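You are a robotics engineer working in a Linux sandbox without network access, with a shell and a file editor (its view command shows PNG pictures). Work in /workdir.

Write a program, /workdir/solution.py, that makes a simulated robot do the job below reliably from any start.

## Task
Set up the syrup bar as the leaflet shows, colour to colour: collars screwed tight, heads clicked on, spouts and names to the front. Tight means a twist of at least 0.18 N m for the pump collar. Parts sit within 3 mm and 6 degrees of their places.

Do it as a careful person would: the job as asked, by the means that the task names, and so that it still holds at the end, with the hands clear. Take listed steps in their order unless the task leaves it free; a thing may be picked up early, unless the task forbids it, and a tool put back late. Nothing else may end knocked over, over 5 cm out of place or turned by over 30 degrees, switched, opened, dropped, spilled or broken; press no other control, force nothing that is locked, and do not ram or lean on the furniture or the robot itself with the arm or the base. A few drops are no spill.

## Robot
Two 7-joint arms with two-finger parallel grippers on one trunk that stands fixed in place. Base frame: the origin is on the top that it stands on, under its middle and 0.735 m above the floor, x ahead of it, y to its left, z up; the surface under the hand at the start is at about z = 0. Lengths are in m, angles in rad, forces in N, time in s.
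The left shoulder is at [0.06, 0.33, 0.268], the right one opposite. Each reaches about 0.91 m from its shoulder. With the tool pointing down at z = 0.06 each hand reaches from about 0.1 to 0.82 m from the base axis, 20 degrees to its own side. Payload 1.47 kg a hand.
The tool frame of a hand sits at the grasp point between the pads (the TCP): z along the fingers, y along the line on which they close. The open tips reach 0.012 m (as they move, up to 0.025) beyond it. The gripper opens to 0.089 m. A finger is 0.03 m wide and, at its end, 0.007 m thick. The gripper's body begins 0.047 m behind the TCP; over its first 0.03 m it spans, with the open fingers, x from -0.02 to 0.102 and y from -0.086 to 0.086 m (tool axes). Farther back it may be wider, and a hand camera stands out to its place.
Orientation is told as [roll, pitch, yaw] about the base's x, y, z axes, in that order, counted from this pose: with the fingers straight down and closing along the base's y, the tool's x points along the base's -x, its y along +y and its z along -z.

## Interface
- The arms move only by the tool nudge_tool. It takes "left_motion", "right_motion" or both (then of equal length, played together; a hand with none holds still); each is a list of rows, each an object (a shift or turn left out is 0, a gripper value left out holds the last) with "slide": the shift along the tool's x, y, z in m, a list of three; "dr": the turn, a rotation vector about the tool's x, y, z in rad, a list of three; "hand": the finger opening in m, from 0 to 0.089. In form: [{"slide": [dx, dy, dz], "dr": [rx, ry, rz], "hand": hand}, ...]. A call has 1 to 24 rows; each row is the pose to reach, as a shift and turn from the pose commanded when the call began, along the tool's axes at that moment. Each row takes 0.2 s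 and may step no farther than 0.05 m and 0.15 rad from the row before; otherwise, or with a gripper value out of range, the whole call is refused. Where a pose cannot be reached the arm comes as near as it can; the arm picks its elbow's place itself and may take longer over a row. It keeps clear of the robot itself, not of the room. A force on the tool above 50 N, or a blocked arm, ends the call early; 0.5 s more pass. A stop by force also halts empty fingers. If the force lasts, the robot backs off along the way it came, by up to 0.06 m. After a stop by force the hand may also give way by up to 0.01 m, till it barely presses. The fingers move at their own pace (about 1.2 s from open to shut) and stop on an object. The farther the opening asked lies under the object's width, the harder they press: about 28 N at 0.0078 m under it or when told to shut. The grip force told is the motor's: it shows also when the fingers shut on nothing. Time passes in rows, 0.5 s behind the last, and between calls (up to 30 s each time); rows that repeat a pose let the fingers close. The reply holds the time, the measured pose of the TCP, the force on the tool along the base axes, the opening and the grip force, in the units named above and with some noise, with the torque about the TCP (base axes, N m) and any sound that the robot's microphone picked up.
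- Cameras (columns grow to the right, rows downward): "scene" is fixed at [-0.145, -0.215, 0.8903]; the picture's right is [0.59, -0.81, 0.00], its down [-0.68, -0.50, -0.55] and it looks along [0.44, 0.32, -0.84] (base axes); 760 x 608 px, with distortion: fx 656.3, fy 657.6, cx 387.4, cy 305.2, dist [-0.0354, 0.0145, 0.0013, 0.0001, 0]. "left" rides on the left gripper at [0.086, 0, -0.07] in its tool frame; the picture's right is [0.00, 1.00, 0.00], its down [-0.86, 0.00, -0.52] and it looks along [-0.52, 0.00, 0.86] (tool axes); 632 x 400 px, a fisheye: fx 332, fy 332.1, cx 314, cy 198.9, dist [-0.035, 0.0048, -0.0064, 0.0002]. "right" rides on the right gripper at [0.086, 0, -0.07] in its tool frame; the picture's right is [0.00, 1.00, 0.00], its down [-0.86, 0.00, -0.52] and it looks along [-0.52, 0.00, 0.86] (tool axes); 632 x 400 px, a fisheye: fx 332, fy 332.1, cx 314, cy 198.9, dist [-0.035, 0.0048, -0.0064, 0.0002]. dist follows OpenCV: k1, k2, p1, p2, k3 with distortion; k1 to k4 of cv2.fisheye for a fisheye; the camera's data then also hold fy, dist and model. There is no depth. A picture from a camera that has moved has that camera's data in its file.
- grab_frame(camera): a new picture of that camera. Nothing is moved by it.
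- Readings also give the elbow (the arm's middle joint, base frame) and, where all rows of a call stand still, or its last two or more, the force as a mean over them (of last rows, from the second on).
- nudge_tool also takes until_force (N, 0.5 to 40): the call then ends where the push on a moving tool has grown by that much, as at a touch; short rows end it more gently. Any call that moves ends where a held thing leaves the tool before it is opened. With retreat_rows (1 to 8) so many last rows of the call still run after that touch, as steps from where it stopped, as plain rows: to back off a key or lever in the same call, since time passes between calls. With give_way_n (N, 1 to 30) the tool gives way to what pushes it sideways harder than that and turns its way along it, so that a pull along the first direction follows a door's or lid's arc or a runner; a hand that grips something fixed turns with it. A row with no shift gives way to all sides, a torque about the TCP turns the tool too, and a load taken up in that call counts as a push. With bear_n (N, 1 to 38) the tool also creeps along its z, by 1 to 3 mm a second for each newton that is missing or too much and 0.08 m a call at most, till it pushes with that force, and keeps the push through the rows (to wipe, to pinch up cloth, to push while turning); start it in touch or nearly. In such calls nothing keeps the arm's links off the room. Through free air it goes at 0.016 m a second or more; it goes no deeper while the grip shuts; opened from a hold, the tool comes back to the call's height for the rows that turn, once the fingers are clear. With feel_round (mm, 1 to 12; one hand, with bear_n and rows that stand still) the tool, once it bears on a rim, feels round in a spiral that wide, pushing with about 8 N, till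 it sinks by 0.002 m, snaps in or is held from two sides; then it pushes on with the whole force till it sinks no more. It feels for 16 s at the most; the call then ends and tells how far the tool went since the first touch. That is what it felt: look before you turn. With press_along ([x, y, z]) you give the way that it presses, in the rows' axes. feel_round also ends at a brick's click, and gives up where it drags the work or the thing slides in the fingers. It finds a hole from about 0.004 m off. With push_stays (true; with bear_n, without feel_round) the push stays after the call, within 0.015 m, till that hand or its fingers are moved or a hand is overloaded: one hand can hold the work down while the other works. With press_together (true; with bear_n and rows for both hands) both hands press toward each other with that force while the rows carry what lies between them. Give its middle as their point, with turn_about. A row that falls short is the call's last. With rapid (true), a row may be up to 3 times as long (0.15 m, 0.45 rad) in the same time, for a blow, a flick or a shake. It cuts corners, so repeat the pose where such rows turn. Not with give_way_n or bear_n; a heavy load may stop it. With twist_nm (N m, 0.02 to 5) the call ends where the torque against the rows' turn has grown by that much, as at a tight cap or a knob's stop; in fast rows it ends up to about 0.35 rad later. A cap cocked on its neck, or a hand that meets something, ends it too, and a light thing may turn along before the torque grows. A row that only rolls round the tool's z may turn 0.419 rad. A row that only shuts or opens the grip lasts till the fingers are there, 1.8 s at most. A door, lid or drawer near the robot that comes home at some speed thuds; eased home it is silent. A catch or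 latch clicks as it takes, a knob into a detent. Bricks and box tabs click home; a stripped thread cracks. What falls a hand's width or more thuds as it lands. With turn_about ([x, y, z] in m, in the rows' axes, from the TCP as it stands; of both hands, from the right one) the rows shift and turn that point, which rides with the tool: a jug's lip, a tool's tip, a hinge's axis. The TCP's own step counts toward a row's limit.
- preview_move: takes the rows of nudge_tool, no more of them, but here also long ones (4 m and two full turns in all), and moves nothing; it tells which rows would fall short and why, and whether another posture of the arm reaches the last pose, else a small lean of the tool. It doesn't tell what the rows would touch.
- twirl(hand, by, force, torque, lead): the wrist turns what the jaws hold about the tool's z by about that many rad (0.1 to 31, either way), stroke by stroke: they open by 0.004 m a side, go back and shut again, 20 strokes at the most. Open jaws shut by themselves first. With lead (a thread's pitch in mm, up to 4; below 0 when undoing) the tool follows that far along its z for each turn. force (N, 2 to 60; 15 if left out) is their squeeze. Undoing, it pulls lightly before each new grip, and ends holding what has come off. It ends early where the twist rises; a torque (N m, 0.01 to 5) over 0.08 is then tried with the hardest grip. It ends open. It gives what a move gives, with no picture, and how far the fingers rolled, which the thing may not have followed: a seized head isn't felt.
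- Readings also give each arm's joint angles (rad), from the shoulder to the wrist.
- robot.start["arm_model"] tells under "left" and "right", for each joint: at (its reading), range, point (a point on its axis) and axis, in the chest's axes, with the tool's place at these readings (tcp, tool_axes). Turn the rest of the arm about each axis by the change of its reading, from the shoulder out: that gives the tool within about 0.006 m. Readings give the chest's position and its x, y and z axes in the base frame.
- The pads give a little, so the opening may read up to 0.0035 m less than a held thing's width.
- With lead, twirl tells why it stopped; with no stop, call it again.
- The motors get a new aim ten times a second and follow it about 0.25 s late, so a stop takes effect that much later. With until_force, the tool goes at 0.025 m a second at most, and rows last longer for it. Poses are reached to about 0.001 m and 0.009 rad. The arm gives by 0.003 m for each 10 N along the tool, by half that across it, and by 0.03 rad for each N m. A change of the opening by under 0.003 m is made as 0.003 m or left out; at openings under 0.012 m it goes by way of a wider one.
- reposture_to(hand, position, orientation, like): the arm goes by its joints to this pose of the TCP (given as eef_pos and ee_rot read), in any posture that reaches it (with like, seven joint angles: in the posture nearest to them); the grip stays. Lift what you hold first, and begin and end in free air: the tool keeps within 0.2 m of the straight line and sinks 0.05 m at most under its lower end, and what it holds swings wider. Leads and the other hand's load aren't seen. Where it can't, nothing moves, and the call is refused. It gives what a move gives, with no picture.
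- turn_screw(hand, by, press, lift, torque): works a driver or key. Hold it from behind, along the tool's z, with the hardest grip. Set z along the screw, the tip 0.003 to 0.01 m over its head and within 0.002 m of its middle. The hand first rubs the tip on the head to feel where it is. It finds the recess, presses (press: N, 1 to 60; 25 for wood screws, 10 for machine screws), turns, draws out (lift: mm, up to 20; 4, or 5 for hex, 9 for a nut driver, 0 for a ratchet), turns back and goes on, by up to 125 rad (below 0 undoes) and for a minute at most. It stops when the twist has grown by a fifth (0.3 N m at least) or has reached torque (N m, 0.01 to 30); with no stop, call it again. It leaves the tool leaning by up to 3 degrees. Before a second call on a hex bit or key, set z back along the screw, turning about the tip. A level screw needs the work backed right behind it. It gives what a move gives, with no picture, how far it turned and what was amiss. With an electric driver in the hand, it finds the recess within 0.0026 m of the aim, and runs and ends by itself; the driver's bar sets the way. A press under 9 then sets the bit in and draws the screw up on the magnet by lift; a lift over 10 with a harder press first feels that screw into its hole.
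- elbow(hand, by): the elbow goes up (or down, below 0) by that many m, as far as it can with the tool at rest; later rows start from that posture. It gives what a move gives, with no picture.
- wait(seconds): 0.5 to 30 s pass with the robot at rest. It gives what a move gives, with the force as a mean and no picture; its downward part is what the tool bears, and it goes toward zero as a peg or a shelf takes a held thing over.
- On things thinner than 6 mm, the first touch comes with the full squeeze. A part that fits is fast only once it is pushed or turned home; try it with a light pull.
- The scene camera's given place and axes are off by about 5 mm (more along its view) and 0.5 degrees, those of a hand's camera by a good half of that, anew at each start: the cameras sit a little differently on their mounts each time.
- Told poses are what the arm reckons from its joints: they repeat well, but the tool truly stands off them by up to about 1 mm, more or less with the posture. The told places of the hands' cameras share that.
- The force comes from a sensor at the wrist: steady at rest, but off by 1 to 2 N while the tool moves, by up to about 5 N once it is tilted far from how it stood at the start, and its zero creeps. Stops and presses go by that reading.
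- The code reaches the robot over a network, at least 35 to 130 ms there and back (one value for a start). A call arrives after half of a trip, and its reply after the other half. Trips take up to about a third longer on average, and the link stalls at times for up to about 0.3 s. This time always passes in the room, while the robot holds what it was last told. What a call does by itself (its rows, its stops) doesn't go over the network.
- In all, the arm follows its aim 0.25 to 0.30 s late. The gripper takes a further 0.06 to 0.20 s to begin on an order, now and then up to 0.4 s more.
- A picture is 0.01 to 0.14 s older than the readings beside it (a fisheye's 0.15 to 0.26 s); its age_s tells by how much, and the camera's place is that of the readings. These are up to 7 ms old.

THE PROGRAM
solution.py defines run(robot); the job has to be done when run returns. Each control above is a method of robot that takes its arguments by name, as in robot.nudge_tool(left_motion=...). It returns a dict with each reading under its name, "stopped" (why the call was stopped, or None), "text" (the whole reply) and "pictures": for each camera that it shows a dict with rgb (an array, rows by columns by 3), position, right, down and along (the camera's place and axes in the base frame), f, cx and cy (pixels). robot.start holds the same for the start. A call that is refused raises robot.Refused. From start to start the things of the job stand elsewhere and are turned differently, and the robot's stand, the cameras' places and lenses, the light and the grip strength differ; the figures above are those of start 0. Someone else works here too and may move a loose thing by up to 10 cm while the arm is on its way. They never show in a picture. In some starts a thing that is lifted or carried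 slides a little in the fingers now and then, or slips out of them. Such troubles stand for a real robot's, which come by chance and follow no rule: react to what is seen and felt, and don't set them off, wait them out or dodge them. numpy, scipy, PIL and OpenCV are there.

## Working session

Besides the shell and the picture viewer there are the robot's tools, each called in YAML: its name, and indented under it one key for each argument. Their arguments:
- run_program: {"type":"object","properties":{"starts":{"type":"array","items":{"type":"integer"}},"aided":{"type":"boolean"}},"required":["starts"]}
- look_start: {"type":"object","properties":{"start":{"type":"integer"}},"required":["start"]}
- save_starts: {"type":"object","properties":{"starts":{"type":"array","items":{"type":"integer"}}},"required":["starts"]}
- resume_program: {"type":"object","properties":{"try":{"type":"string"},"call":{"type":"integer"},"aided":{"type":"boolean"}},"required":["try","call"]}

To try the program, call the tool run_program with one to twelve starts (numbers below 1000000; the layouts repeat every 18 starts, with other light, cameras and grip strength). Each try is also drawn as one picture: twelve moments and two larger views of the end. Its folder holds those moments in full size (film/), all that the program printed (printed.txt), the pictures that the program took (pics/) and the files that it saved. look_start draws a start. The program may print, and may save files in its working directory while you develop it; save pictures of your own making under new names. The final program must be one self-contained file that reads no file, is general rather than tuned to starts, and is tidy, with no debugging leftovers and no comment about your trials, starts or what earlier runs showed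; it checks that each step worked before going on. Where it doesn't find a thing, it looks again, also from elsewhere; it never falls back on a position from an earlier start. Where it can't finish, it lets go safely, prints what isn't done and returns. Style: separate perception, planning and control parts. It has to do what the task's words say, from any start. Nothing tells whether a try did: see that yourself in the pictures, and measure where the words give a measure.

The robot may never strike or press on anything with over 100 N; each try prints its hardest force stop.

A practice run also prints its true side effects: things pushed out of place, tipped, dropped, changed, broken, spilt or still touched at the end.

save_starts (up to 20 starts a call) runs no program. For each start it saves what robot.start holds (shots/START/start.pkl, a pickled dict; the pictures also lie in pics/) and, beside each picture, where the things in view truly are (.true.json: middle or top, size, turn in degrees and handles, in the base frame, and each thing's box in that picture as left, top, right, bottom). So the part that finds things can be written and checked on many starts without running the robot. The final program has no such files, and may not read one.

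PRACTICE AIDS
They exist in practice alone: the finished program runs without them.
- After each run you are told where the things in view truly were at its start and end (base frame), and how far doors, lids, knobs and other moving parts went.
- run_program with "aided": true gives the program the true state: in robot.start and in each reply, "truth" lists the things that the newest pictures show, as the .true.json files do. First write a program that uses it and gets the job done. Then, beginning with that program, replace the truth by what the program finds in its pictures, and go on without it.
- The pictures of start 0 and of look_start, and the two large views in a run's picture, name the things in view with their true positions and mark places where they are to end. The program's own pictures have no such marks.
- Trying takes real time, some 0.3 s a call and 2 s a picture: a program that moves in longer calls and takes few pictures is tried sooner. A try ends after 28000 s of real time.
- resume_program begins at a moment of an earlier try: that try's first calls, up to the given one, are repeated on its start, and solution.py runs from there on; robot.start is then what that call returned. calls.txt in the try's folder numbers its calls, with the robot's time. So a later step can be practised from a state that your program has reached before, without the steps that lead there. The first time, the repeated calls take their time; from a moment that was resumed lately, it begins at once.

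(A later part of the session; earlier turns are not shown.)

```bash
cd /workdir && cat src/g_control.py src/h_hands.py
```

```text
# ======================================================================================
# Control: the moves of one arm, and pictures
# ======================================================================================

class Trouble(Exception):
    """A step did not go as it should."""


class Arm:
    """One arm with its latest readings, its camera's mount and what it holds."""

    def __init__(self, robot, side):
        self.robot, self.side = robot, side
        self.mount = np.eye(4)      # the camera's true pose in the frame of its told pose
        self.hold = None
        self.read(robot.start)

    def read(self, reply):
        position, angles, self.joints, self.force, self.gap = (
            np.array(reply[f'{self.side}_{name}'], float)
            for name in ('eef_pos', 'ee_rot', 'joint angles', 'wrist_force', 'finger_gap'))
        self.pose = pose_of(position, Rotation.from_euler('xyz', angles).as_matrix() @ TOOL_DOWN)
        DBG.reply(reply)  #D
        return reply

    def call(self, control, **arguments):
        try:
            return self.read(control(**arguments))
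        except self.robot.Refused as refusal:
            raise Trouble(f'a move of the {self.side} arm was refused: {refusal}') from refusal

    def nudge(self, rows, **options):
        return self.call(self.robot.nudge_tool, **{f'{self.side}_motion': rows}, **options)

    def move(self, target, step=0.03, **options):
        """Goes straight to a tool pose; returns why it stopped early, if it did."""
        change = inverse(self.pose) @ target
        slide, turn = change[:3, 3], turn_of(change)
        count = int(min(max(length(slide) / step, length(turn) / min(10 * step, 0.1)) + 1, 24))
        return self.nudge([{'slide': (share * slide).tolist(), 'dr': (share * turn).tolist()}
                           for share in np.arange(1, count + 1) / count], **options)['stopped']

    def go(self, target, **options):
        """A move that has to arrive."""
        stopped = self.move(target, **options)
        if stopped or apart(self.pose, target) > 0.008:
            raise Trouble(f'the {self.side} hand did not get through: {stopped or "out of reach"}')

    def push(self, shift):
        """Shifts the commanded pose along the base axes, whatever the tool bears on; returns the reply."""
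        count = int(length(shift) / 0.02 + 1)
        return self.nudge([{'slide': (share * shift @ self.pose[:3, :3]).tolist()}
                           for share in np.arange(1, count + 1) / count])

    def grip(self, opening):
        self.nudge([{'hand': float(opening)}])

    def reposture(self, posture):
        """Goes to a posture by the joints; tells whether the robot took the order."""
        tool = tool_at(self.side, posture)
        angles = Rotation.from_matrix(tool[:3, :3] @ TOOL_DOWN).as_euler('xyz')
        try:
            reply = self.read(self.robot.reposture_to(
                hand=self.side, position=tool[:3, 3].tolist(), orientation=angles.tolist(), like=posture.tolist()))
        except self.robot.Refused:
            DBG.say('REFUSED', self.side, self.joints, posture.round(2))  #D
            return False
        if reply['stopped']:
            raise Trouble(f'the {self.side} arm was stopped: {reply["stopped"]}')
        return True

    def follow(self, postures):
        """Passes through postures. Where the robot finds no way by itself, the tool is led part of it."""
        for posture in postures:
            for between in np.linspace(self.joints, posture, 5)[1:]:
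                if self.reposture(posture):
                    break
                self.go(tool_at(self.side, between))

    def twirl(self, **options):
        return self.call(self.robot.twirl, hand=self.side, **options)

    def rest(self):
        """Stands still for a moment; returns the mean force on the tool."""
        self.call(self.robot.wait, seconds=0.5)
        return self.force

    def riding(self):
        """Balls that cover the fingers and what they hold."""
        return finger_balls(self.gap) + (load_balls(self.hold.part, self.hold.in_hand) if self.hold else [])

    def still_holds(self):
        """The held part still stops the fingers, if only with a thinner place."""
        return self.gap > self.hold.grip.squeeze + 0.002

    def is_low(self):
        return headroom(self.pose, self.riding()) > 0.004

    def rise(self):
        if self.is_low():
            self.go(raised(self.pose, headroom(self.pose, self.riding())))

    def release(self, thing):
        self.grip((self.hold.grip if self.hold else GRIPS[thing.kind]).opening)
        self.hold = None
        self.go(raised(self.pose, 0.03), step=0.01)


class Hold:
    """A part in a hand."""

    def __init__(self, part, grip, in_hand, way_back=None):
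        self.part, self.grip, self.in_hand, self.way_back = part, grip, in_hand, way_back
        self.agreement = 0.83       # how well the hand's camera should show it while it has not slipped
        self.in_doubt = False
        self.misses = 0

    def pads(self):
        """The pose between the pads, in the tool's frame, with y on the closing line and z along the part."""
        along = (self.in_hand @ pose_of(turn=self.grip.end))[:3, 2]
        return pose_of(self.grip.pad, (0, np.arctan2(along[0], along[2]), 0))


def view_from(picture, camera, arms):
    """A view from a picture that was taken with the arms as they stand."""
    solids = body_solids({side: arm.joints for side, arm in arms.items()},
                         {side: arm.gap for side, arm in arms.items()}, camera)
    DBG.picture(picture, camera, arms)  #D
    if camera not in arms:
        return View(picture, np.eye(4), solids)
    arm = arms[camera]
    fingertips = Thing('fingertips', pose=arm.pose) if arm.gap > WIDE_OPEN - 0.001 else None
    return View(picture, arm.mount, solids, fingertips)


# ======================================================================================
# Control: both arms getting about, looking and handling things
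# ======================================================================================

# Where the hands look round from: side, the tool's x, y, z, and the direction from it to its camera.
LOOKOUTS = (('left', 0.36, 0.2, 0.4, 0.0), ('right', 0.36, -0.2, 0.4, 0.0), ('left', 0.3, 0.25, 0.38, -1.6),
            ('left', 0.33, 0.33, 0.36, -2.1), ('left', 0.36, 0.45, 0.38, 0.3), ('left', 0.24, 0.42, 0.36, 1.6),
            ('left', 0.3, 0.1, 0.28, -0.6), ('right', 0.3, -0.25, 0.36, -1.3), ('right', 0.25, -0.1, 0.3, 2.8),
            ('right', 0.3, 0.05, 0.36, 1.4), ('right', 0.33, 0.05, 0.28, 0.2))
# Tries at a seat: mm towards the hand's camera, mm along the closing line, degrees of yaw.
AIMS = np.array([(0, 0, 0), (0, 0, 0), (0.9, 0, 0), (-0.9, 0, 0), (0, 0.8, 1.2), (0, -0.8, -1.2), (1.8, 0, 0),
                 (-1.8, 0, 0), (0, 0.8, -2.4), (0, -0.8, 2.4)]) * [0.001, 0.001, np.pi / 180]
GUARD = 9               # N; ends a move that should touch nothing
BOTTLE_WEIGHT = 1.2     # N, at the least
CADDY_RELIEF = 11       # N taken off the caddy's weight to slide it; it is too heavy to be lifted
TWIST = 0.25            # N m; the task asks for 0.18
THREAD_PITCH = 3        # mm


class Hands:
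    """The two arms at work in a scene, which they keep up to date."""

    def __init__(self, robot, scene):
        self.robot, self.scene = robot, scene
        self.arms = {side: Arm(robot, side) for side in SIDES}
        self.errand = None      # the side and the tool pose that the last travel was for

    # ---- getting about

    def now(self):
        return {side: arm.joints for side, arm in self.arms.items()}

    def busy(self):
        return next((arm for arm in self.arms.values() if arm.hold), None)

    def travel(self, arm, postures):
        """Goes to the last of the postures, with the other arm clear of all of them."""
        self.errand = arm.side, tool_at(arm.side, postures[0])
        for each in self.arms.values():
            each.rise()
        paths = plan_travel(arm.side, postures, self.scene.things, arm.riding(), self.now())
        if paths is None:
            raise Trouble(f'the {arm.side} arm has no clear way')
        self.arms[other(arm.side)].follow(paths[0])
        arm.follow(paths[1])

    def recover(self):
        """Brings the hands up, holding nothing but a part that is still on its way."""
        if self.errand:
            self.scene.snags.append(Thing('snag', *self.errand))
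        for arm in self.arms.values():
            arm.rest()
            if arm.hold and arm.hold.part.pose is not None:
                arm.hold = None
            elif arm.hold and not arm.still_holds():
                self.scene.upset.add(arm.hold.part)
                arm.hold = None
            if not arm.hold and arm.is_low():
                arm.grip(min(arm.gap + 0.015, WIDE_OPEN))
            arm.rise()

    # ---- looking

    def look(self, arm):
        arm.rest()
        reply = self.robot.grab_frame(camera=arm.side)
        DBG.reply(reply)  #D
        return view_from(reply['pictures'][arm.side], arm.side, self.arms)

    def look_from(self, side, x, y, z, bearing, lean=0.0):
        """The view from a high place, in a list that is empty if the hand can't go there."""
        arm, things = self.arms[side], self.scene.things
        for each in self.arms.values():
            each.rise()
        postures, price = Space(side, things, arm.riding()).rate([[tool_down(x, y, z, bearing + np.pi, lean)]])
        if np.isinf(price[0]) or not plan_travel(side, postures[0], things, arm.riding(), self.now()):
            return []
        self.travel(arm, postures[0])
        return [self.look(arm)]

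    def survey(self):
        scene = self.scene
        views = [view_from(picture, camera, self.arms) for camera, picture in self.robot.start['pictures'].items()]
        scene.find_room(views)
        for arm in self.arms.values():
            arm.go(raised(arm.pose, max(0.36 - arm.pose[2, 3], 0.01)))
        for lookout in LOOKOUTS:
            views += self.look_from(*lookout)
            scene.find_room(views)
        views = [view for view in views if view.fisheye]
        scene.survey(views, [arm.mount for arm in self.arms.values()])
        scene.find_room(views)
        DBG.survey(self)  #D

    def look_round(self, part, spot):
        """Close views of a spot from three sides, from high enough to clear the part that may be there."""
        things, fingers, views = self.scene.things, finger_balls(WIDE_OPEN), []
        low = spot[2] + 0.06 + np.ptp(part.corners, axis=0).max() / 2
        places = list(itertools.product((0, 0.06, 0.14), (0, 0.06), (0, -0.5, 0.5)))
        for bearing in np.pi + np.array([-2.1, 0, 2.1]):
            tools = [tool_down(*spot[:2], low + up, bearing + turn + np.pi) @ pose_of((back, 0, 0))
                     for up, back, turn in places]
            ways = sorted(reaches(tools, things, fingers), key=lambda way: way.price + 0.1 * way.choice)
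            way = next((way for way in ways if has_room(way, things, fingers, self.now())), None)
            if way:
                arm = self.arms[way.side]
                self.travel(arm, way.postures)
                arm.grip(WIDE_OPEN)
                arm.go(tools[way.choice], step=0.02, until_force=GUARD)
                views.append(self.look(arm))
        return views

    def search(self):
        """Looks round until nothing is missing, beginning where it was last seen."""
        scene, views = self.scene, []
        held = [arm.hold.part for arm in self.arms.values() if arm.hold]
        lost = [thing for thing in scene.missing() if thing not in held]
        near = next((scene.last_seen[thing][:2, 3] for thing in lost if thing in scene.last_seen), np.zeros(2))
        for lookout in sorted(LOOKOUTS, key=lambda lookout: length(lookout[1:3] - near)):
            if not lost:
                return
            views += self.look_from(*lookout)
            for thing in lost if len(views) > 1 else ():
                if thing not in scene.upset:
                    scene.find(thing, views, RECOGNISED + 0.15 * (len(views) < 5))
                    DBG.found(thing)  #D
            lost = [thing for thing in lost if thing.pose is None]
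        if lost and not held:
            self.search_fallen(views)

    def search_fallen(self, views):
        """Takes a close look at the spots where the views show the colours of missing parts."""
        scene = self.scene
        scene.lose(*scene.gone([thing for thing in scene.loose if thing.pose is not None], views))
        for part in scene.missing() if scene.caddy.pose is not None else ():
            for spot in scene.landing_spots(part, views):
                DBG.say('spot', part, spot.round(3), round(part.score, 2))  #D
                scene.recognise(part, spot, self.look_round(part, spot))
                DBG.found(part)  #D
                if part.pose is not None:
                    scene.upset.add(part)
                    break

    def inspect(self, arm, body, views):
        """Adds a view, and refits what the hand holds and the things that it is about to meet."""
        scene, hold, view = self.scene, arm.hold, self.look(arm)
        views.append(view)
        if hold:
            if not arm.still_holds():
                raise Trouble(f'the {hold.part} has left the fingers')
            if scene.track_held(hold, arm.pose, view) < 0.7 * hold.agreement:
                hold.in_doubt = True
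                raise Trouble(f'the {hold.part} seems to have slipped in the fingers')
        near = [thing for thing in scene.loose if thing.pose is not None and thing not in body
                and not scene.is_seated(thing) and length((thing.pose - arm.pose)[:2, 3]) < 0.25]
        lost = scene.gone(near, [view]) + ([] if not body or scene.refit(body, views) else body)
        if lost:
            scene.lose(*lost)
            raise Trouble('not where it was: ' + names(lost))

    def show(self, arm):
        """Holds a part out for the other hand's camera, to see from two sides how it lies in the fingers."""
        hold, helper, towards = arm.hold, self.arms[other(arm.side)], MIRROR[arm.side]
        helper.grip(WIDE_OPEN)
        self.look_from(arm.side, 0.28, -0.08 * towards, 0.38, 0.7 * towards, upright_lean(hold.in_hand))
        views = self.look_from(helper.side, 0.28, 0.11 * towards, 0.38, np.pi / 2 * towards, -0.6) + [self.look(arm)]
        self.locate(arm, views)
        hold.agreement = min(self.scene.track_held(hold, arm.pose, views[-1]), 0.85 * hold.agreement)
        hold.in_doubt = False

    def locate(self, arm, views):
        if not arm.still_holds() or not self.scene.locate_held(arm.hold, arm.pose, views):
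            arm.hold.misses += 1
            raise Trouble(f'the {arm.hold.part} is not seen in the fingers')

    # ---- handling

    def take(self, transfer, beside=()):
        """Closes a hand on a thing, looking at it, and at the things beside it, again on the way down."""
        thing, grip, grasp = transfer.thing, transfer.grip, transfer.grasp
        arm, views = self.arms[transfer.pick.side], []
        body = [thing, *beside] if thing in self.scene.loose else []
        if abs(arm.gap - grip.opening) > 0.003:
            arm.rise()
            arm.grip(grip.opening)
        self.travel(arm, transfer.pick.postures)
        sunk = carry(thing.pose, thing.corners)[:, 2].max() - (thing.pose @ grasp)[2, 3] + fingertip(grip.opening)
        for height, step, force in ((sunk + 0.015, 0.02, GUARD), (0, 0.003, 5)):
            self.inspect(arm, body, views)
            if not reaches([thing.pose @ grasp], self.scene.others(thing), finger_balls(grip.opening), sides=[arm.side]):
                raise Trouble(f'there is no room for the hand at the {thing}')
            arm.go(raised(thing.pose @ grasp, height), step=step, until_force=force)
        self.inspect(arm, body, views)
        if apart(arm.pose, thing.pose @ grasp) > 0.004:
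            raise Trouble(f'the {thing} is not between the fingers')
        arm.grip(grip.squeeze)
        DBG.note('took', thing, arm)  #D
        if abs(arm.gap - grip.width) > 0.003:
            raise Trouble(f'the fingers did not close on the {thing}')
        return arm

    def pick(self, transfer):
        part, arm = transfer.thing, self.take(transfer)
        in_hand = gripped(part.kind, transfer.grip, inverse(arm.pose) @ part.pose, transfer.grasp)
        arm.hold = Hold(part, transfer.grip, in_hand, (transfer.pick.postures, arm.pose))
        self.scene.lose(part)
        arm.go(raised(arm.pose, 0.03), step=0.006)
        arm.rise()
        DBG.picked(arm)  #D
        return arm

    def pass_on(self, giver):
        """Hands a part to the other hand, which takes it by another end; returns that arm."""
        scene, hold, part, taker = self.scene, giver.hold, giver.hold.part, self.arms[other(giver.side)]
        meeting = plan_pass(part, hold.grip, hold.in_hand, scene.seat(part), scene.things, giver.side, self.now())
        if meeting is None:
            hold.misses += 1
            raise Trouble(f'the other hand cannot take the {part} as it is held')
        taker.rise()
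        taker.grip(meeting.grip.opening)
        self.travel(giver, meeting.postures[giver.side][:1])
        space = Space(taker.side, scene.things, taker.riding(), giver.joints, giver.riding())
        path = space.path(taker.joints, meeting.postures[taker.side][-1])
        if path is None:
            raise Trouble(f'the {taker.side} arm has no clear way')
        taker.follow(path)
        empty, opening = taker, meeting.grip.opening
        try:
            self.close_in(giver, taker, meeting)
            taker.hold, giver.hold = Hold(part, meeting.grip, inverse(taker.pose) @ giver.pose @ hold.in_hand), None
            taker.hold.in_doubt = True
            empty, opening = giver, hold.grip.opening
        finally:
            empty.grip(opening)
            empty.move(empty.pose @ pose_of((0, 0, -STAND_OFF)), step=0.008)
        return taker

    def close_in(self, giver, taker, meeting):
        """Brings the fingers of one hand round the part in the other, and shuts them."""
        hold, views = giver.hold, [self.look(giver)]
        for back, step in ((0.045, 0.015), (0, 0.003)):
            views.append(self.look(taker))
            self.locate(giver, views)
            goal = giver.pose @ hold.in_hand @ meeting.grasp
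            ours, theirs = hand_balls(meeting.grip, meeting.grasp), hand_balls(hold.grip, inverse(hold.in_hand))
            if length(turn_of(inverse(goal) @ taker.pose)) > 0.5 or gaps_between(ours[:, :3], ours[:, 3], theirs).min() < -0.001:
                raise Trouble(f'the {hold.part} lies otherwise in the fingers than it seemed')
            taker.go(goal @ pose_of((0, 0, -back)), step=step, until_force=6)
        taker.grip(meeting.grip.squeeze)
        DBG.note('passed', hold.part, taker)  #D
        if abs(taker.gap - meeting.grip.width) > 0.003:
            hold.misses += 1
            raise Trouble(f'the other hand did not close on the {hold.part}')

    def put_back(self, arm):
        """Sets the held part down where this hand took it from, or else on a free spot."""
        hold = arm.hold
        way = hold.way_back or plan_set_down(hold.part, hold.in_hand, arm.gap, self.scene.things, arm.side)
        if way is None:
            raise Trouble(f'there is no room to set the {hold.part} down')
        postures, tool = way
        self.travel(arm, postures)
        arm.go(raised(tool, arm.pose[2, 3] - tool[2, 3]))
        if not arm.move(raised(tool, 0.025), step=0.01, until_force=5):
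            arm.move(raised(tool, -0.02), step=0.002, until_force=4)
        arm.release(hold.part)

    def put(self, arm):
        """Sets the held part on its seat, and keeps hold of it."""
        scene, hold, part, views = self.scene, arm.hold, arm.hold.part, []
        grip, supports = GRIPS[part.kind], scene.supports(part)
        if hold.in_doubt:
            self.show(arm)
        way = plan_put(part, hold.in_hand, scene.seat(part), scene.things, arm.side, self.now())
        if way is None:
            hold.misses += 1
            raise Trouble(f'the {part} cannot be brought to its place as it is held')

        def aim_at(forward=0, sideways=0, yaw=0):
            tool = scene.seat(part) @ flat_pose(0, 0, grip.fits[way.choice] + yaw) @ inverse(hold.in_hand)
            return shifted(tool, level_axes(tool)[:, :2] @ (forward, sideways))

        self.travel(arm, way.postures)
        self.inspect(arm, supports, views)
        arm.go(raised(aim_at(), grip.entry + 0.008), step=0.02, until_force=GUARD)
        for offset in AIMS[:None if hold.misses else 4]:
            self.inspect(arm, supports, views[:1])
            if self.lower(arm, aim_at(*offset)):
                part.pose = raised(scene.seat(part) @ flat_pose(0, 0, grip.fits[way.choice]), grip.proud)
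                return
        hold.misses, hold.in_doubt = hold.misses + 1, True
        raise Trouble(f'the {part} does not go in')

    def lower(self, arm, aim):
        """One try at a seat; tells whether the held part went in. If not, the hand is above the seat again."""
        part, borne = arm.hold.part, arm.force[2]
        grip = GRIPS[part.kind]
        arm.go(raised(aim, grip.entry + 0.004), step=0.002)
        DBG.note('over', part, arm)  #D
        stopped = grip.entry > 0.04 and arm.move(raised(aim, 0.03), step=0.004, until_force=grip.force)
        stopped = stopped or arm.move(raised(aim, -0.005 - 0.0006 * grip.force), step=0.0015, until_force=grip.force)
        DBG.note(f'down {(arm.pose - aim)[2, 3] * 1000:.1f} {bool(stopped)}', part, arm)  #D
        if not arm.still_holds():
            raise Trouble(f'the {part} has left the fingers')
        reached = arm.pose
        if stopped and reached[2, 3] - aim[2, 3] < grip.proud + grip.spare:
            return True
        arm.go(raised(reached, aim[2, 3] + grip.entry + 0.008 - reached[2, 3]), step=0.01)
        if part.kind in ('pump', 'collar', 'head') and borne - arm.rest()[2] > BOTTLE_WEIGHT:
            DBG.note('STUCK', part, arm)  #D
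            arm.move(reached, step=0.002, until_force=grip.force)       # it is on, and has lifted the bottle
            return True
        return False

    def drag(self, transfer, goal):
        """Takes hold of a thing and slides or turns it to the goal without lifting it."""
        scene, thing = self.scene, transfer.thing
        self.travel(self.arms[transfer.pick.side], np.vstack([transfer.put.postures, transfer.pick.postures]))
        start, arm = thing.pose, self.take(transfer)
        scene.homes.setdefault(thing, thing.pose)
        in_hand = inverse(arm.pose) @ thing.pose
        feel = {'bear_n': CADDY_RELIEF, 'press_along': [0, 0, -1]} if thing is scene.caddy else {'until_force': 15}
        arm.move(shifted(goal, (thing.pose - start)[:3, 3]) @ inverse(in_hand), step=0.003, **feel)
        moved = arm.pose @ in_hand
        thing.pose = flat_pose(*moved[:2, 3], yaw_of(moved), start[2, 3])
        DBG.note(f'dragged {goal[:2, 3].round(3)} {np.degrees(yaw_of(goal)):.0f}', thing, arm)  #D
        arm.release(thing)
        return arm

    def tighten(self, collar, arm):
        """Screws a collar down, with the hand that holds it if that holds it well and can turn there."""
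        scene = self.scene
        if arm and (apart(arm.pose @ arm.hold.in_hand, collar.pose) > 0.004
                    or not can_twirl(arm.side, arm.joints, scene.others(collar), self.now()[other(arm.side)])):
            arm.release(collar)
            arm = None
        if arm is None:
            transfer = plan_twirl(collar, scene.things, self.now())
            if transfer is None:
                raise Trouble(f'no hand can turn the {collar}')
            arm = self.take(transfer, scene.supports(collar))
        reply = arm.twirl(by=20, force=20, torque=TWIST, lead=THREAD_PITCH)
        DBG.note(f'twirl {reply["stopped"]} {reply.get("fingers rolled")} {reply.get("heard")}', collar, arm)  #D
        arm.release(collar)
        if 'torque asked' not in str(reply['stopped']):
            raise Trouble(f'the {collar} did not come tight')
        collar.pose = scene.seat(collar)
        return arm

    def click(self, head):
        """Presses a head home with the shut fingertips."""
        way, home = plan_press(self.scene.seat(head), self.scene.others(head), self.now())
        if way is None:
            raise Trouble(f'no hand can press the {head}')
        arm = self.arms[way.side]
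        arm.rise()
        arm.grip(0)
        self.travel(arm, way.postures)
        arm.go(raised(home, 0.016), step=0.01, until_force=GUARD)
        idle = arm.rest()
        arm.move(home, step=0.0015, until_force=4)
        pushed, clicked = np.zeros(3), False
        while not clicked and (arm.force - idle)[2] < 42 and pushed[2] > -0.06:
            step = 0.0002 * (arm.force - idle) * [1, 1, 0] - (0.003 if (arm.force - idle)[2] < 15 else 0.0012) * UP
            reply, above = arm.push(step), arm.pose[2, 3] - home[2, 3]
            pushed += step
            clicked = 'snap' in str(reply.get('heard')) or abs(above) < 0.001 and (arm.force - idle)[2] > 30
            DBG.note(f'press {above * 1000:.1f} {reply.get("heard")}', head, arm, clicked)  #D
            if reply['stopped'] or above < -0.004:
                break
        arm.push(0.012 * UP - pushed)
        arm.grip(0.07)
        if not clicked:
            raise Trouble(f'the {head} did not click')
        head.pose = self.scene.seat(head)
        return arm
```

```bash
cd /workdir && cat src/i_job.py build.py ed.py dbg.py
```

```text
# ======================================================================================
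# The job
# ======================================================================================

PLACE_TOLERANCE, SPOUT_TOLERANCE = 0.003, np.radians(4)
MOST_TROUBLES = 40


class Job:
    """The leaflet's steps, each checked and tried again where it went wrong."""

    def __init__(self, robot):
        self.scene = Scene()
        self.hands = Hands(robot, self.scene)
        self.done, self.clicked, self.troubles = set(), set(), 0

    def pending(self, kinds=KINDS):
        return [part for kind in kinds for part in self.scene.parts[kind].values()
                if part not in self.done or not self.scene.is_seated(part)]

    def persist(self, step, *arguments, tries=12):
        """Does a step, after each trouble anew; tells whether it was done."""
        self.scene.snags.clear()
        for _ in range(tries):
            try:
                step(*arguments)
                DBG.snap(self)  #D
                return True
            except Trouble as trouble:
                print(f'Trouble: {trouble}')
                DBG.trouble(self)  #D
                self.troubles += 1
                if self.troubles > MOST_TROUBLES:
                    raise
            with contextlib.suppress(Trouble):
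                self.hands.recover()
        return False

    def verify(self, part, view, proud=0.0):
        """Checks that the view shows a part in its place."""
        scene = self.scene
        believed = part.pose
        if not scene.refit([part], [view], ON_ITS_SEAT):
            scene.lose(part)
            raise Trouble(f'the {part} is not seen in its place')
        error = inverse(raised(scene.seat(part), proud)) @ part.pose
        DBG.say(f'verify {(error[:3, 3] * 1000).round(1)} {np.degrees(wrap(yaw_of(error), np.pi / 2)):.1f}', part)  #D
        part.pose = pose_of(believed[:3, 3], part.pose[:3, :3])
        if part.kind == 'bottle':
            scene.refit([part], [view])
        if part.kind == 'head' and abs(yaw_of(error)) > SPOUT_TOLERANCE:
            raise Trouble(f'the spout of the {part} is not to the front')
        if length(error[:3, 3]) > PLACE_TOLERANCE + proud:
            raise Trouble(f'the {part} does not sit well')

    def fit_head(self, head, arm):
        """Lets go of a head on its stem, or else turns its spout to the front; then clicks it on."""
        scene, hands = self.scene, self.hands
        if arm:
            arm.release(head)
        else:
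            goal = pose_of(head.pose[:3, 3], scene.seat(head)[:3, :3])
            transfer = plan_transfer(head, goal, scene.things, hands.now())
            if transfer is None:
                raise Trouble(f'no hand can turn the {head}')
            arm = hands.drag(transfer, goal)
        if head not in self.clicked:
            self.verify(head, hands.look(arm), GRIPS['head'].proud)
            arm = hands.click(head)
            self.clicked.add(head)
        return arm

    def fetch(self, parts):
        """Picks up one of the parts: one that has fallen, or else the handiest."""
        scene, hands = self.scene, self.hands
        found = [part for part in parts if part.pose is not None]
        fallen = [part for part in found if tilt_of(part.pose) > 0.1]
        for plan, group in ((plan_rescue, fallen), (plan_transfer, set(found) - set(fallen)), (plan_rescue, found)):
            transfers = [plan(part, scene.seat(part), scene.things, hands.now()) for part in found if part in group]
            if any(transfers):
                transfer = min(filter(None, transfers), key=lambda each: (each.thing not in scene.upset, each.price))
                self.done.discard(transfer.thing)
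                self.clicked.discard(transfer.thing)
                return hands.pick(transfer)
        scene.lose(*parts)
        raise Trouble('out of sight or reach: ' + names(parts))

    def advance(self, kinds):
        """Brings the next part to its place and fastens it."""
        scene, hands = self.scene, self.hands
        arm = hands.busy()
        if arm and arm.hold.misses >= (5 if arm.hold.part.kind in scene.stands else 2):
            hands.put_back(arm)
        hands.search()
        if not any(map(scene.is_seated, scene.loose)):
            self.shift(plan_caddy_slide)
        arm, pending = hands.busy(), self.pending(kinds)
        if not pending:
            return
        parts = [part for part in pending if part.kind == pending[0].kind]
        if scene.caddy.pose is None or arm and arm.hold.part not in parts:
            if arm:
                hands.put_back(arm)
            raise Trouble('the work so far is not as it was')
        seated = [part for part in parts if scene.is_seated(part) and part.kind in ('collar', 'head')]
        if not arm and not seated:
            arm = self.fetch(parts)
        part = arm.hold.part if arm else seated[0]
        while arm and not arm.hold.grip.fits:
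            arm = hands.pass_on(arm)
        if arm:
            hands.put(arm)
        if part.kind == 'collar':
            arm = hands.tighten(part, arm)
        elif part.kind == 'head':
            arm = self.fit_head(part, arm)
        else:
            arm.release(part)
        self.verify(part, hands.look(arm))
        self.done.add(part)

    def assemble(self, kinds):
        while self.pending(kinds):
            if not self.persist(self.advance, kinds):
                raise Trouble('the next part could not be fitted')

    def shift(self, plan):
        """Slides the caddy or the rack for as long as plan(scene, postures) asks for it."""
        scene, hands = self.scene, self.hands
        for _ in range(3):
            slide = plan(scene, hands.now())
            if not slide:
                return
            if hands.busy():
                hands.put_back(hands.busy())
            else:
                hands.drag(*slide)
                if slide[0].thing is scene.caddy:
                    scene.lose(scene.caddy)
            hands.search()

    def look_over(self):
        """Looks at the whole bar; what is amiss becomes pending again."""
        scene, views = self.scene, []
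        x, y, _ = carry(scene.caddy.pose, (0, -0.04, 0))
        for turn, side in itertools.product((0, 0.6, -0.6, 1.4, -1.4, np.pi), SIDES):
            views = views or self.hands.look_from(side, x, y, 0.29, yaw_of(scene.caddy.pose) - np.pi / 2 + turn)
        for view in views:
            scene.lose(*scene.gone([part for part in self.done if part.pose is not None], [view]))
            for head in filter(scene.is_seated, scene.parts['head'].values()):
                scene.refit([head], [view])
                if abs(yaw_of(inverse(scene.caddy.pose) @ head.pose)) > 1.2 * SPOUT_TOLERANCE:
                    self.done.discard(head)

    def work(self):
        DBG.resume(self)  #D
        self.persist(self.hands.survey, tries=3)
        self.assemble(KINDS[:-1])
        self.persist(self.shift, plan_rack_slide, tries=3)
        try:
            self.assemble(KINDS)
            self.persist(self.look_over, tries=2)
            self.assemble(KINDS)
        finally:
            self.let_go()
            if not self.persist(self.shift, plan_rack_return, tries=3):
                print('Not done: the rack is not back in its place')

    def let_go(self):
        """Ends with the hands empty and clear of everything."""
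        for _ in range(3):
            with contextlib.suppress(Trouble):
                self.hands.recover()
                if not self.hands.busy():
                    return
                self.hands.put_back(self.hands.busy())


def run(robot):
    job = Job(robot)
    DBG.job = job  #D
    try:
        job.work()
    except Trouble as trouble:
        print(f'Giving up: {trouble}')
    job.let_go()
    print('Not done: ' + names(job.pending()) if job.pending() else 'The syrup bar is set up.')
    DBG.end()  #D
import glob,sys
src=''.join(open(f).read() for f in sorted(glob.glob('/workdir/src/*.py')))
if not sys.argv[1:]: src=''.join(l for l in src.splitlines(True) if not l.rstrip().endswith('#D'))
for f in sys.argv[1:]: src+='\n\n'+(open(f).read() if f.endswith('.py') else f+'\n')
open('/workdir/solution.py','w').write(src); compile(src,'solution.py','exec'); print(src.count('\n'),'lines')
def sub(f,a,b,n=1):
    import glob; f=glob.glob(f'src/{f}_*')[0] if len(f)==1 else f
    s=open(f).read(); assert s.count(a)==n,(f,a,s.count(a)); open(f,'w').write(s.replace(a,b))
def between(f,a,b,new):
    import glob; f=glob.glob(f'src/{f}_*')[0] if len(f)==1 else f
    s=open(f).read(); assert s.count(a)==1,(f,a,s.count(a)); i=s.index(a); j=s.index(b,i+1) if b else len(s); open(f,'w').write(s[:i]+new+s[j:])
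import pickle, time, traceback
class DBG:
    job=None; lines=[]; n=0; t=0; truth=[]; events=[]; t0=time.time(); stopped=None; STOP=99
    @classmethod
    def say(c,*a):
        c.lines.append(f'{c.t:5.0f} p{c.n-1:<3d} '+' '.join(map(str,a))); open('log.txt','a').write(c.lines[-1]+'\n')
    @classmethod
    def reply(c,r):
        c.t=r.get('time',c.t)
        if r.get('truth'): c.truth=r['truth']; c.watch()
        odd={k:v for k,v in r.items() if k=='heard' or 'leant' in k or 'reach' in k or 'short' in k}
        if odd or (r.get('stopped') and 'as was asked' not in r['stopped']): c.say('   reply',str(r.get('stopped'))[:150],odd)
    @classmethod
    def picture(c,p,cam,arms):
        q=dict(p); q['rgb']=cv2.imencode('.png',np.ascontiguousarray(p['rgb']))[1]
        j=c.job; st=[(t.kind,t.colour,t.pose) for t in j.scene.things] if j else []
        pickle.dump(dict(n=c.n,cam=cam,pic=q,q={h:a.joints for h,a in arms.items()},gaps={h:a.gap for h,a in arms.items()},tools={h:a.pose for h,a in arms.items()},
            mounts={h:a.mount.copy() for h,a in arms.items()},things=st,truth=c.truth,load={h:(a.hold.part.kind,a.hold.part.colour,a.hold.in_hand) for h,a in arms.items() if a.hold}),open(f'views{c.n//40:02d}.pkl','ab')); c.n+=1
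    @classmethod
    def true_of(c,t,pose):
        out=[]
        for o in c.truth:
            if o['name'].split()[-1]==t.kind and (t.kind in('collar','caddy') or o['name'].startswith(t.colour)):
                mid={'bottle':(0,0,.061),'pump':(0,0,-.032),'collar':(0,0,.009),'head':(0,-.016,.012),'card':(0,0,.023),'caddy':(0,0,.02)}[t.kind]
                out.append(((carry(pose,mid)-o['centre'])*1000,o))
        if not out: return ''
        e,o=min(out,key=lambda e:length(e[0])); s=f" err {e.round(1)} true {o['yaw']} {o['tilt']}"
        for a in c.job.hands.arms.values():
            if a.hold and str(a.hold.part)==str(t): s+=f" inh {(carry(inverse(a.pose),o['centre'])*1000).round(1)}"
        return s
    @classmethod
    def fit(c,body,views,shares,seen,tag='fit'):
        c.say('  ',tag,'; '.join(f'{t} {a:.2f}/{b:.2f}' for t,a,b in zip(body,shares,seen)),(body[0].pose[:3,3]*1000).round(1),f'{np.degrees(yaw_of(body[0].pose)):.1f} {np.degrees(tilt_of(body[0].pose)):.1f}',c.true_of(body[0],body[0].pose))
    @classmethod
    def note(c,what,t,arm,show=True):
        c.say(what if show else '   '+what,t,arm.side[0],(arm.pose[:3,3]*1000).round(1),'F',arm.force,'gap',arm.gap,'q',arm.joints.round(1))
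    @classmethod
    def survey(c,j):
        c.say('survey',[str(t) for t in j.scene.missing()],[(a.mount[:3,3]*1000).round(1) for a in j.arms.values()])
    @classmethod
    def trouble(c,j):
        c.say('TROUBLE',traceback.format_exc().strip().split('\n')[-1]); c.STOP-=1
        if c.STOP<=0: j.troubles=99
    @classmethod
    def found(c,t):
        if t.pose is not None: c.say('found',t,np.round(t.score,2),(t.pose[:3,3]*1000).round(1),f'{np.degrees(tilt_of(t.pose)):.0f}',c.true_of(t,t.pose))
    @classmethod
    def tried(c,*a): pass
    @classmethod
    def picked(c,arm): pass
    last={}; RESUME=None
    @classmethod
    def watch(c):
        held=[str(a.hold.part).split()[-1] for a in c.job.hands.arms.values() if a.hold] if c.job else []
        for o in c.truth:
            seen=c.last.setdefault(o['name'],[]); k=min(seen,key=lambda p:length(np.subtract(p['centre'],o['centre'])),default=None)
            d=9 if k is None else length(np.subtract(k['centre'],o['centre']))
            if o['name']=='pump collar' and len(seen)<3 and d>.01: seen.append(o); continue
            if k is None: seen.append(o); continue
            if d>.004 or abs(o['tilt']-k['tilt'])>4:
                if o['centre'][2]<.07 and o['name'].split()[-1] not in held or o['tilt']>20: c.say('MOVED',o['name'],k['centre'],'->',o['centre'],o['yaw'],o['tilt'])
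                if o['name']=='pump collar': seen.append(o)
                else: seen[:]=[o]
    @classmethod
    def snap(c,j):
        T=j.scene.things
        pickle.dump(dict(poses=[t.pose for t in T],done=[t in j.done for t in T],mounts={h:a.mount for h,a in j.hands.arms.items()}),open(f'snap{c.t:.1f}.pkl','wb'))
    @classmethod
    def resume(c,j):
        if not c.RESUME: return False
        d=pickle.load(open(c.RESUME,'rb'))
        for t,p,k in zip(j.scene.things,d['poses'],d['done']):
            t.pose=p
            if k: j.done.add(t); j.clicked.add(t)
        for h,a in j.hands.arms.items(): a.mount[:]=d['mounts'][h]
        j.hands.survey=lambda:None
        if any(d['done']): globals()['plan_caddy_slide']=lambda *a:None
        return True
    @classmethod
    def end(c): print('done',len(c.job.done),'pictures',c.n,'cpu %.0f'%time.process_time())
np.set_printoptions(suppress=True,linewidth=200)
```

```bash
cd /workdir && cat x2.py && cat mock.py && cat mall.sh && cat uc.py && cat tries.py && cat e21.py e19.py
```

```text
from dv import *
ims=[];E=[]
for run,col,T,r0,r,things in pickle.load(open('/tmp/cards.pkl','rb')):
    v=rv(r); c=things[0][2]; seat=seat_of('card',col,c); W=.0568
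    s=Thing('none'); s.solids=[block('shade',W,.006,.016,.0162)]+[block('shade',.0002,.005,.016,.0162,(x*(W/2-.0001),0)) for x in(-1,1)]
    for e in s.solids[1:]: e.least_points=60
    s.pose=seat.copy(); adjust([s],[v],[],(.003,.003,0,0,0,.02),reaches=(8,6,4,3,2),pivot=seat); e=inverse(seat)@s.pose
    o=Outline(s,s.pose,v,Obstacles([])); d,w=o.edges(3); L=carry(inverse(s.pose),o.points); end=np.abs(L[:,0])>W/2-.0003
    card=Thing('card',col,v.tool@v.load[2]); c0=card.pose.copy(); adjust([card],[v],[],(.002,.002,.002,.02,.02,.02),reaches=(4,3,2),pivot=card.pose); ce=inverse(c0)@card.pose
    k=next((i for i,(n,d) in enumerate(T) if d<8),99); E.append((*e[:2,3]*1000,np.degrees(yaw_of(e)),k,np.average(d[end],weights=w[end]+1e-6),end.sum(),np.average(d[~end],weights=w[~end]),*ce[:3,3]*1000,*np.degrees(turn_of(ce))))
    if k or abs(e[0,3])>.0007: print(run,col,np.round(E[-1],2))
E=np.array(E); print(len(E),E[E[:,3]==0].mean(0),E[E[:,3]==0].std(0))
"""kinematic mock with perfect perception: python3 mock.py LAYOUT..."""
from dv import *
from truth import truth
G=Scene.find.__globals__; ROOM=pickle.load(open('room.pkl','rb'))
class Mock:
    class Refused(Exception): pass
    expect=None
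    def __init__(s,n):
        d=pickle.load(open(f'shots/{n}/start.pkl','rb')); s.q={h:np.array(d[h+'_joint angles']) for h in SIDES}; s.gap={h:.0888 for h in SIDES}; s.F={h:np.zeros(3) for h in SIDES}
        s.t=0; s.calls=0; s.looks=0; s.start=s.reply(); s.start['pictures']={}; s.warn=[]; s.prices=[]
    def reply(s,stopped=None,**k):
        r=dict(stopped=stopped,time=s.t,**k); s.calls+=1
        for h in SIDES:
            T=tool_at(h,s.q[h]); r.update({h+'_eef_pos':T[:3,3],h+'_ee_rot':Rotation.from_matrix(T[:3,:3]@TOOL_DOWN).as_euler('xyz'),h+'_joint angles':s.q[h],h+'_wrist_force':s.F[h],h+'_finger_gap':s.gap[h]})
        return r
    def wait(s,seconds): s.t+=seconds; return s.reply()
    def reposture_to(s,hand,position,orientation,like): s.t+=1+1.5*np.abs(s.q[hand]-like).max(); s.q[hand]=np.array(like); return s.reply()
    def twirl(s,hand,**k): s.t+=35; s.gap[hand]=.045; return s.reply('the twist at the wrist rose to the torque asked for')
    def nudge_tool(s,left_motion=None,right_motion=None,until_force=None,**k):
        h='left' if left_motion else 'right'; rows=left_motion or right_motion; T=tool_at(h,s.q[h]); arm=s.job.hands.arms[h]; stopped=None; extra={}
        assert 1<=len(rows)<=24
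        P=np.array([[0]*6]+[list(r.get('slide',[0]*3))+list(r.get('dr',[0]*3)) for r in rows]); D=np.diff(P,axis=0)
        assert length(D[:,:3]).max()<=.05 and length(D[:,3:]).max()<=.15
        E=T@pose_of(P[-1,:3],P[-1,3:]); s.F[h]=np.zeros(3)
        if arm.hold:
            seat=s.job.scene.seat(arm.hold.part); e=(E@arm.hold.in_hand-seat)[:3,3]; fl={'collar':.006,'head':.006}.get(arm.hold.part.kind,0)
            if length(e[:2])<.003 and e[2]<fl and until_force: E=raised(E,fl-e[2]); stopped='force as much as was asked'
        if s.gap[h]<.001:
            for t in s.job.scene.parts['head'].values():
                e=(E-t.pose)[:3,3] if t.pose is not None else np.ones(3)
                d=HEAD_TOP+.025-e[2]
                if length(e[:2])<.005 and d>0 and E[2,3]<T[2,3]:
                    if until_force: E=raised(E,d); stopped='force'
                    else: s.F[h]=UP*30; extra={'heard':'snap'}
        s.t+=.5+max(.2*len(rows),apart(E,T)/.025 if until_force else 0)
        if apart(E,T)>1e-6:
            q,ok=postures_for(h,[E]); q=q[0]; q[6]=s.q[h][6]+wrap(q[6]-s.q[h][6])
            if not ok[0] and s.calls>3: s.warn.append(f'IK@{s.calls}')
            s.q[h]=q
        if 'hand' in rows[-1]:
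            g=rows[-1]['hand']; s.t+=1
            if s.expect and g==s.expect.squeeze: g=s.expect.width; s.expect=None
            s.gap[h]=g
        return s.reply(stopped,**extra)
def survey(j):
    S=j.scene; T=[from_truth(t) for t in truth(j.robot.n)]; cols=list(COLOURS)
    for t in T: (S.caddy if t.kind=='caddy' else S.parts[t.kind][t.colour or cols.pop()]).pose=t.pose
    S.place_stand('pump'); S.place_stand('card'); S.leaflet.pose=ROOM[j.robot.n][0]
    for w,p in zip(S.walls.values(),ROOM[j.robot.n][1:]): w.pose=p
    for h,a in j.arms.items(): a.follow([high_posture(h,0,.3,.4)])
def look(j,arm): j.robot.looks+=1; arm.rest(); return None
Hands.survey=survey; Hands.look=look
Scene.refit=lambda *a,**k:True; Scene.gone=lambda *a,**k:[]; Scene.track_held=lambda *a:1; Scene.locate_held=lambda *a:True; Scene.find=lambda s,t,*a:setattr(t,'pose',s.last_seen[t])
drag=Hands.drag
def drag2(s,tr,goal,*a,**k): print(s.robot.n,'drag',tr.thing,round(apart(goal,tr.thing.pose),3),round(yaw_of(inverse(goal)@tr.thing.pose),2)); return drag(s,tr,goal,*a,**k)
Hands.drag=drag2
pick=Hands.pick
def pick2(s,tr): s.robot.prices.append(f'{tr.thing.kind[:2]}{tr.pick.side[0].upper()}{tr.price:.1f}'); return pick(s,tr)
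Hands.pick=pick2
take=Hands.take; close_in=Hands.close_in
def take2(s,tr,*a): s.robot.expect=tr.grip; return take(s,tr,*a)
def close2(s,a,b,m): s.robot.expect=m.grip; return close_in(s,a,b,m)
Hands.take=take2; Hands.close_in=close2
try: exec(open('mockx.py').read())
except FileNotFoundError: pass
for n in map(int,sys.argv[1:]):
    r=Mock(n); j=Job(r); r.n=n; r.job=j; t0=time.process_time(); G['Job']=lambda robot:j
    G['run'](r); print(n,'done',len(j.done),'time %.0f calls %d looks %d cpu %.0f'%(r.t,r.calls,r.looks,time.process_time()-t0),r.warn[:4],' '.join(p for p in r.prices if float(p[3:])>1.5),flush=True)
cd /workdir; export OMP_NUM_THREADS=1 OPENBLAS_NUM_THREADS=1; (python3 mock.py 0 1 2 3 4 5 6 7 8 > /tmp/a.txt 2>&1 &  python3 mock.py 9 10 11 12 13 14 15 16 17 > /tmp/b.txt 2>&1; wait); cat /tmp/a.txt /tmp/b.txt | grep -v "is set up" | uniq -c
"""collect unreachable cases: uc.py run:pic:colour:kind ..."""
from dv import *
import re
def scene_of(r):
    S=Scene()
    for t,u in zip(S.things,r['things']): t.pose=u[2]
    return S
def top(S,p,extra=(),R=.2,px=500):
    im=np.full((px,px,3),235,np.uint8); c=carry(p.pose,p.corners).mean(0)
    f=lambda P:np.round(np.c_[-(P[:,1]-c[1]),-(P[:,0]-c[0])]/R*px/2+px/2).astype(np.int32)
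    col={'red':(0,0,220),'green':(0,160,0),'yellow':(0,190,220),'black':(0,0,0)}
    for t in S.things:
        if t.pose is None: continue
        for s in t.solids: cv2.polylines(im,[cv2.convexHull(f(carry(t.pose,s.corners)))],True,(255,0,255) if t is p else col.get(s.paint,(130,110,90)),2 if t is p else 1)
    for b in FEET: cv2.circle(im,tuple(f(b[None,:3])[0].tolist()),int(b[3]/R*px/2),(255,0,0),1)
    cv2.putText(im,f'{p} {(c*1000).round()} {np.degrees(tilt_of(p.pose)):.0f}',(5,15),0,.5,(0,0,0),1); cv2.rectangle(im,(0,0),(px-1,px-1),(0,0,0)); return im
def load_cases(f='cases.pkl'):
    for name,poses,i in pickle.load(open(f,'rb')) if os.path.exists(f) else []:
        S=Scene()
        for t,P in zip(S.things,poses): t.pose=P
        yield name,S,S.things[i]
if __name__=='__main__':
    C=pickle.load(open('cases.pkl','rb')) if os.path.exists('cases.pkl') else []; ims=[]
    for a in sys.argv[1:]:
        run,n,col,kind=a.split(':'); n=int(n); R={r['n']:r for r in runviews(run)}; S=scene_of(R[n]); p=S.parts[kind][col]
        line=[l for l in open(f'runs/{run}/log.txt') if f' p{n} ' in l and f'found {col} {kind}' in l][0]
        L=open(f'runs/{run}/log.txt').read().split(line)[0]; spot=np.array(re.findall(rf'spot {col} {kind} \[(.*?)\]',L)[-1].split(),float)
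        S.recognise(p,spot,[rv(R[k]) for k in (n-2,n-1,n)])
        C.append((a,[t.pose for t in S.things],S.things.index(p))); ims.append(top(S,p))
    pickle.dump(C,open('cases.pkl','wb')); mont(ims,'v/a.png',4,False,.8)
import glob,re,sys,collections
C=collections.defaultdict(list)
for f in sorted(glob.glob(f'runs/{sys.argv[1]}_*/log.txt')):
    n=collections.defaultdict(list)
    for l in open(f):
        m=re.match(r' *\d+ p(\d+) +down (\S+) \w+ (\w+) (\w+)',l)
        if m: n[m[4],m[3]].append(float(m[2]))
    for (k,c),v in n.items(): C[k].append((len(v),f.split('/')[1],c,v))
for k,v in C.items():
    print(k,dict(collections.Counter(a[0] for a in v)))
    for a in v:
        if a[0]>1 and (k!='card' or sys.argv[2:]): print('   ',*a)
_want=[]; _toss=set(); _rng=None; MOST_TROUBLES=60
Job.pending=lambda self,kinds=KINDS:[p for p in _want if p not in self.done or not self.scene.is_seated(p)]
Job.persist.__kwdefaults__['tries']=7
def _picked(arm):
    p=arm.hold.part
    if p in _toss:
        _toss.discard(p); h=arm.hold; toss(arm,_rng,DBG.job.scene.caddy.pose[:3,3]); arm.grip(h.grip.squeeze); arm.hold=h; DBG.say('TOSSED',p); raise Trouble(f'tossed {p}')
DBG.picked=_picked
def _work(self):
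    global _rng
    _rng=np.random.default_rng(int(self.hands.robot.start['pictures']['left']['rgb'].sum())+SEED); S=self.scene
    self.persist(self.hands.survey,tries=3); cols=list(_rng.permutation(COLOURS)); cards=list(COLOURS)
    for kind in KINDS+('card',):
        if kind!='card' and not cols: continue
        col=cards.pop() if kind=='card' else cols[0]
        _want[:]=[S.parts[k][col] for k in KINDS[:KINDS.index(kind)+1] if kind!='card' or k=='card']; _toss.add(_want[-1])
        try: self.assemble(KINDS); print('OK',_want[-1])
        except Trouble:
            self.let_go(); print('FAILED',_want[-1])
            if kind!='card': cols.pop(0)
Job.work=_work
def toss(arm, rng, target):
    """opens the fingers on the way, as a slip-out would"""
    g=GRIPS[arm.hold.part.kind]; R=arm.pose[:3,:3]
    if rng.random()<.3:
        arm.go(raised(arm.pose,-rng.uniform(0,.12)*(arm.hold.part.kind!='pump')))
        v=UP*.025; w=rng.normal(size=3)*.03
    else:
        v=unit((target-arm.pose[:3,3])*np.array([1,1,0]))*rng.uniform(.005,.03)+UP*.008; w=unit(rng.normal(size=3))*rng.uniform(0,.11)
    rows=[{'slide':((k*v)@R).tolist(),'dr':(k*w).tolist(),**({'hand':g.opening} if k>=3 else {})} for k in range(1,6)]
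    arm.nudge(rows); arm.hold=None; arm.rest()
```

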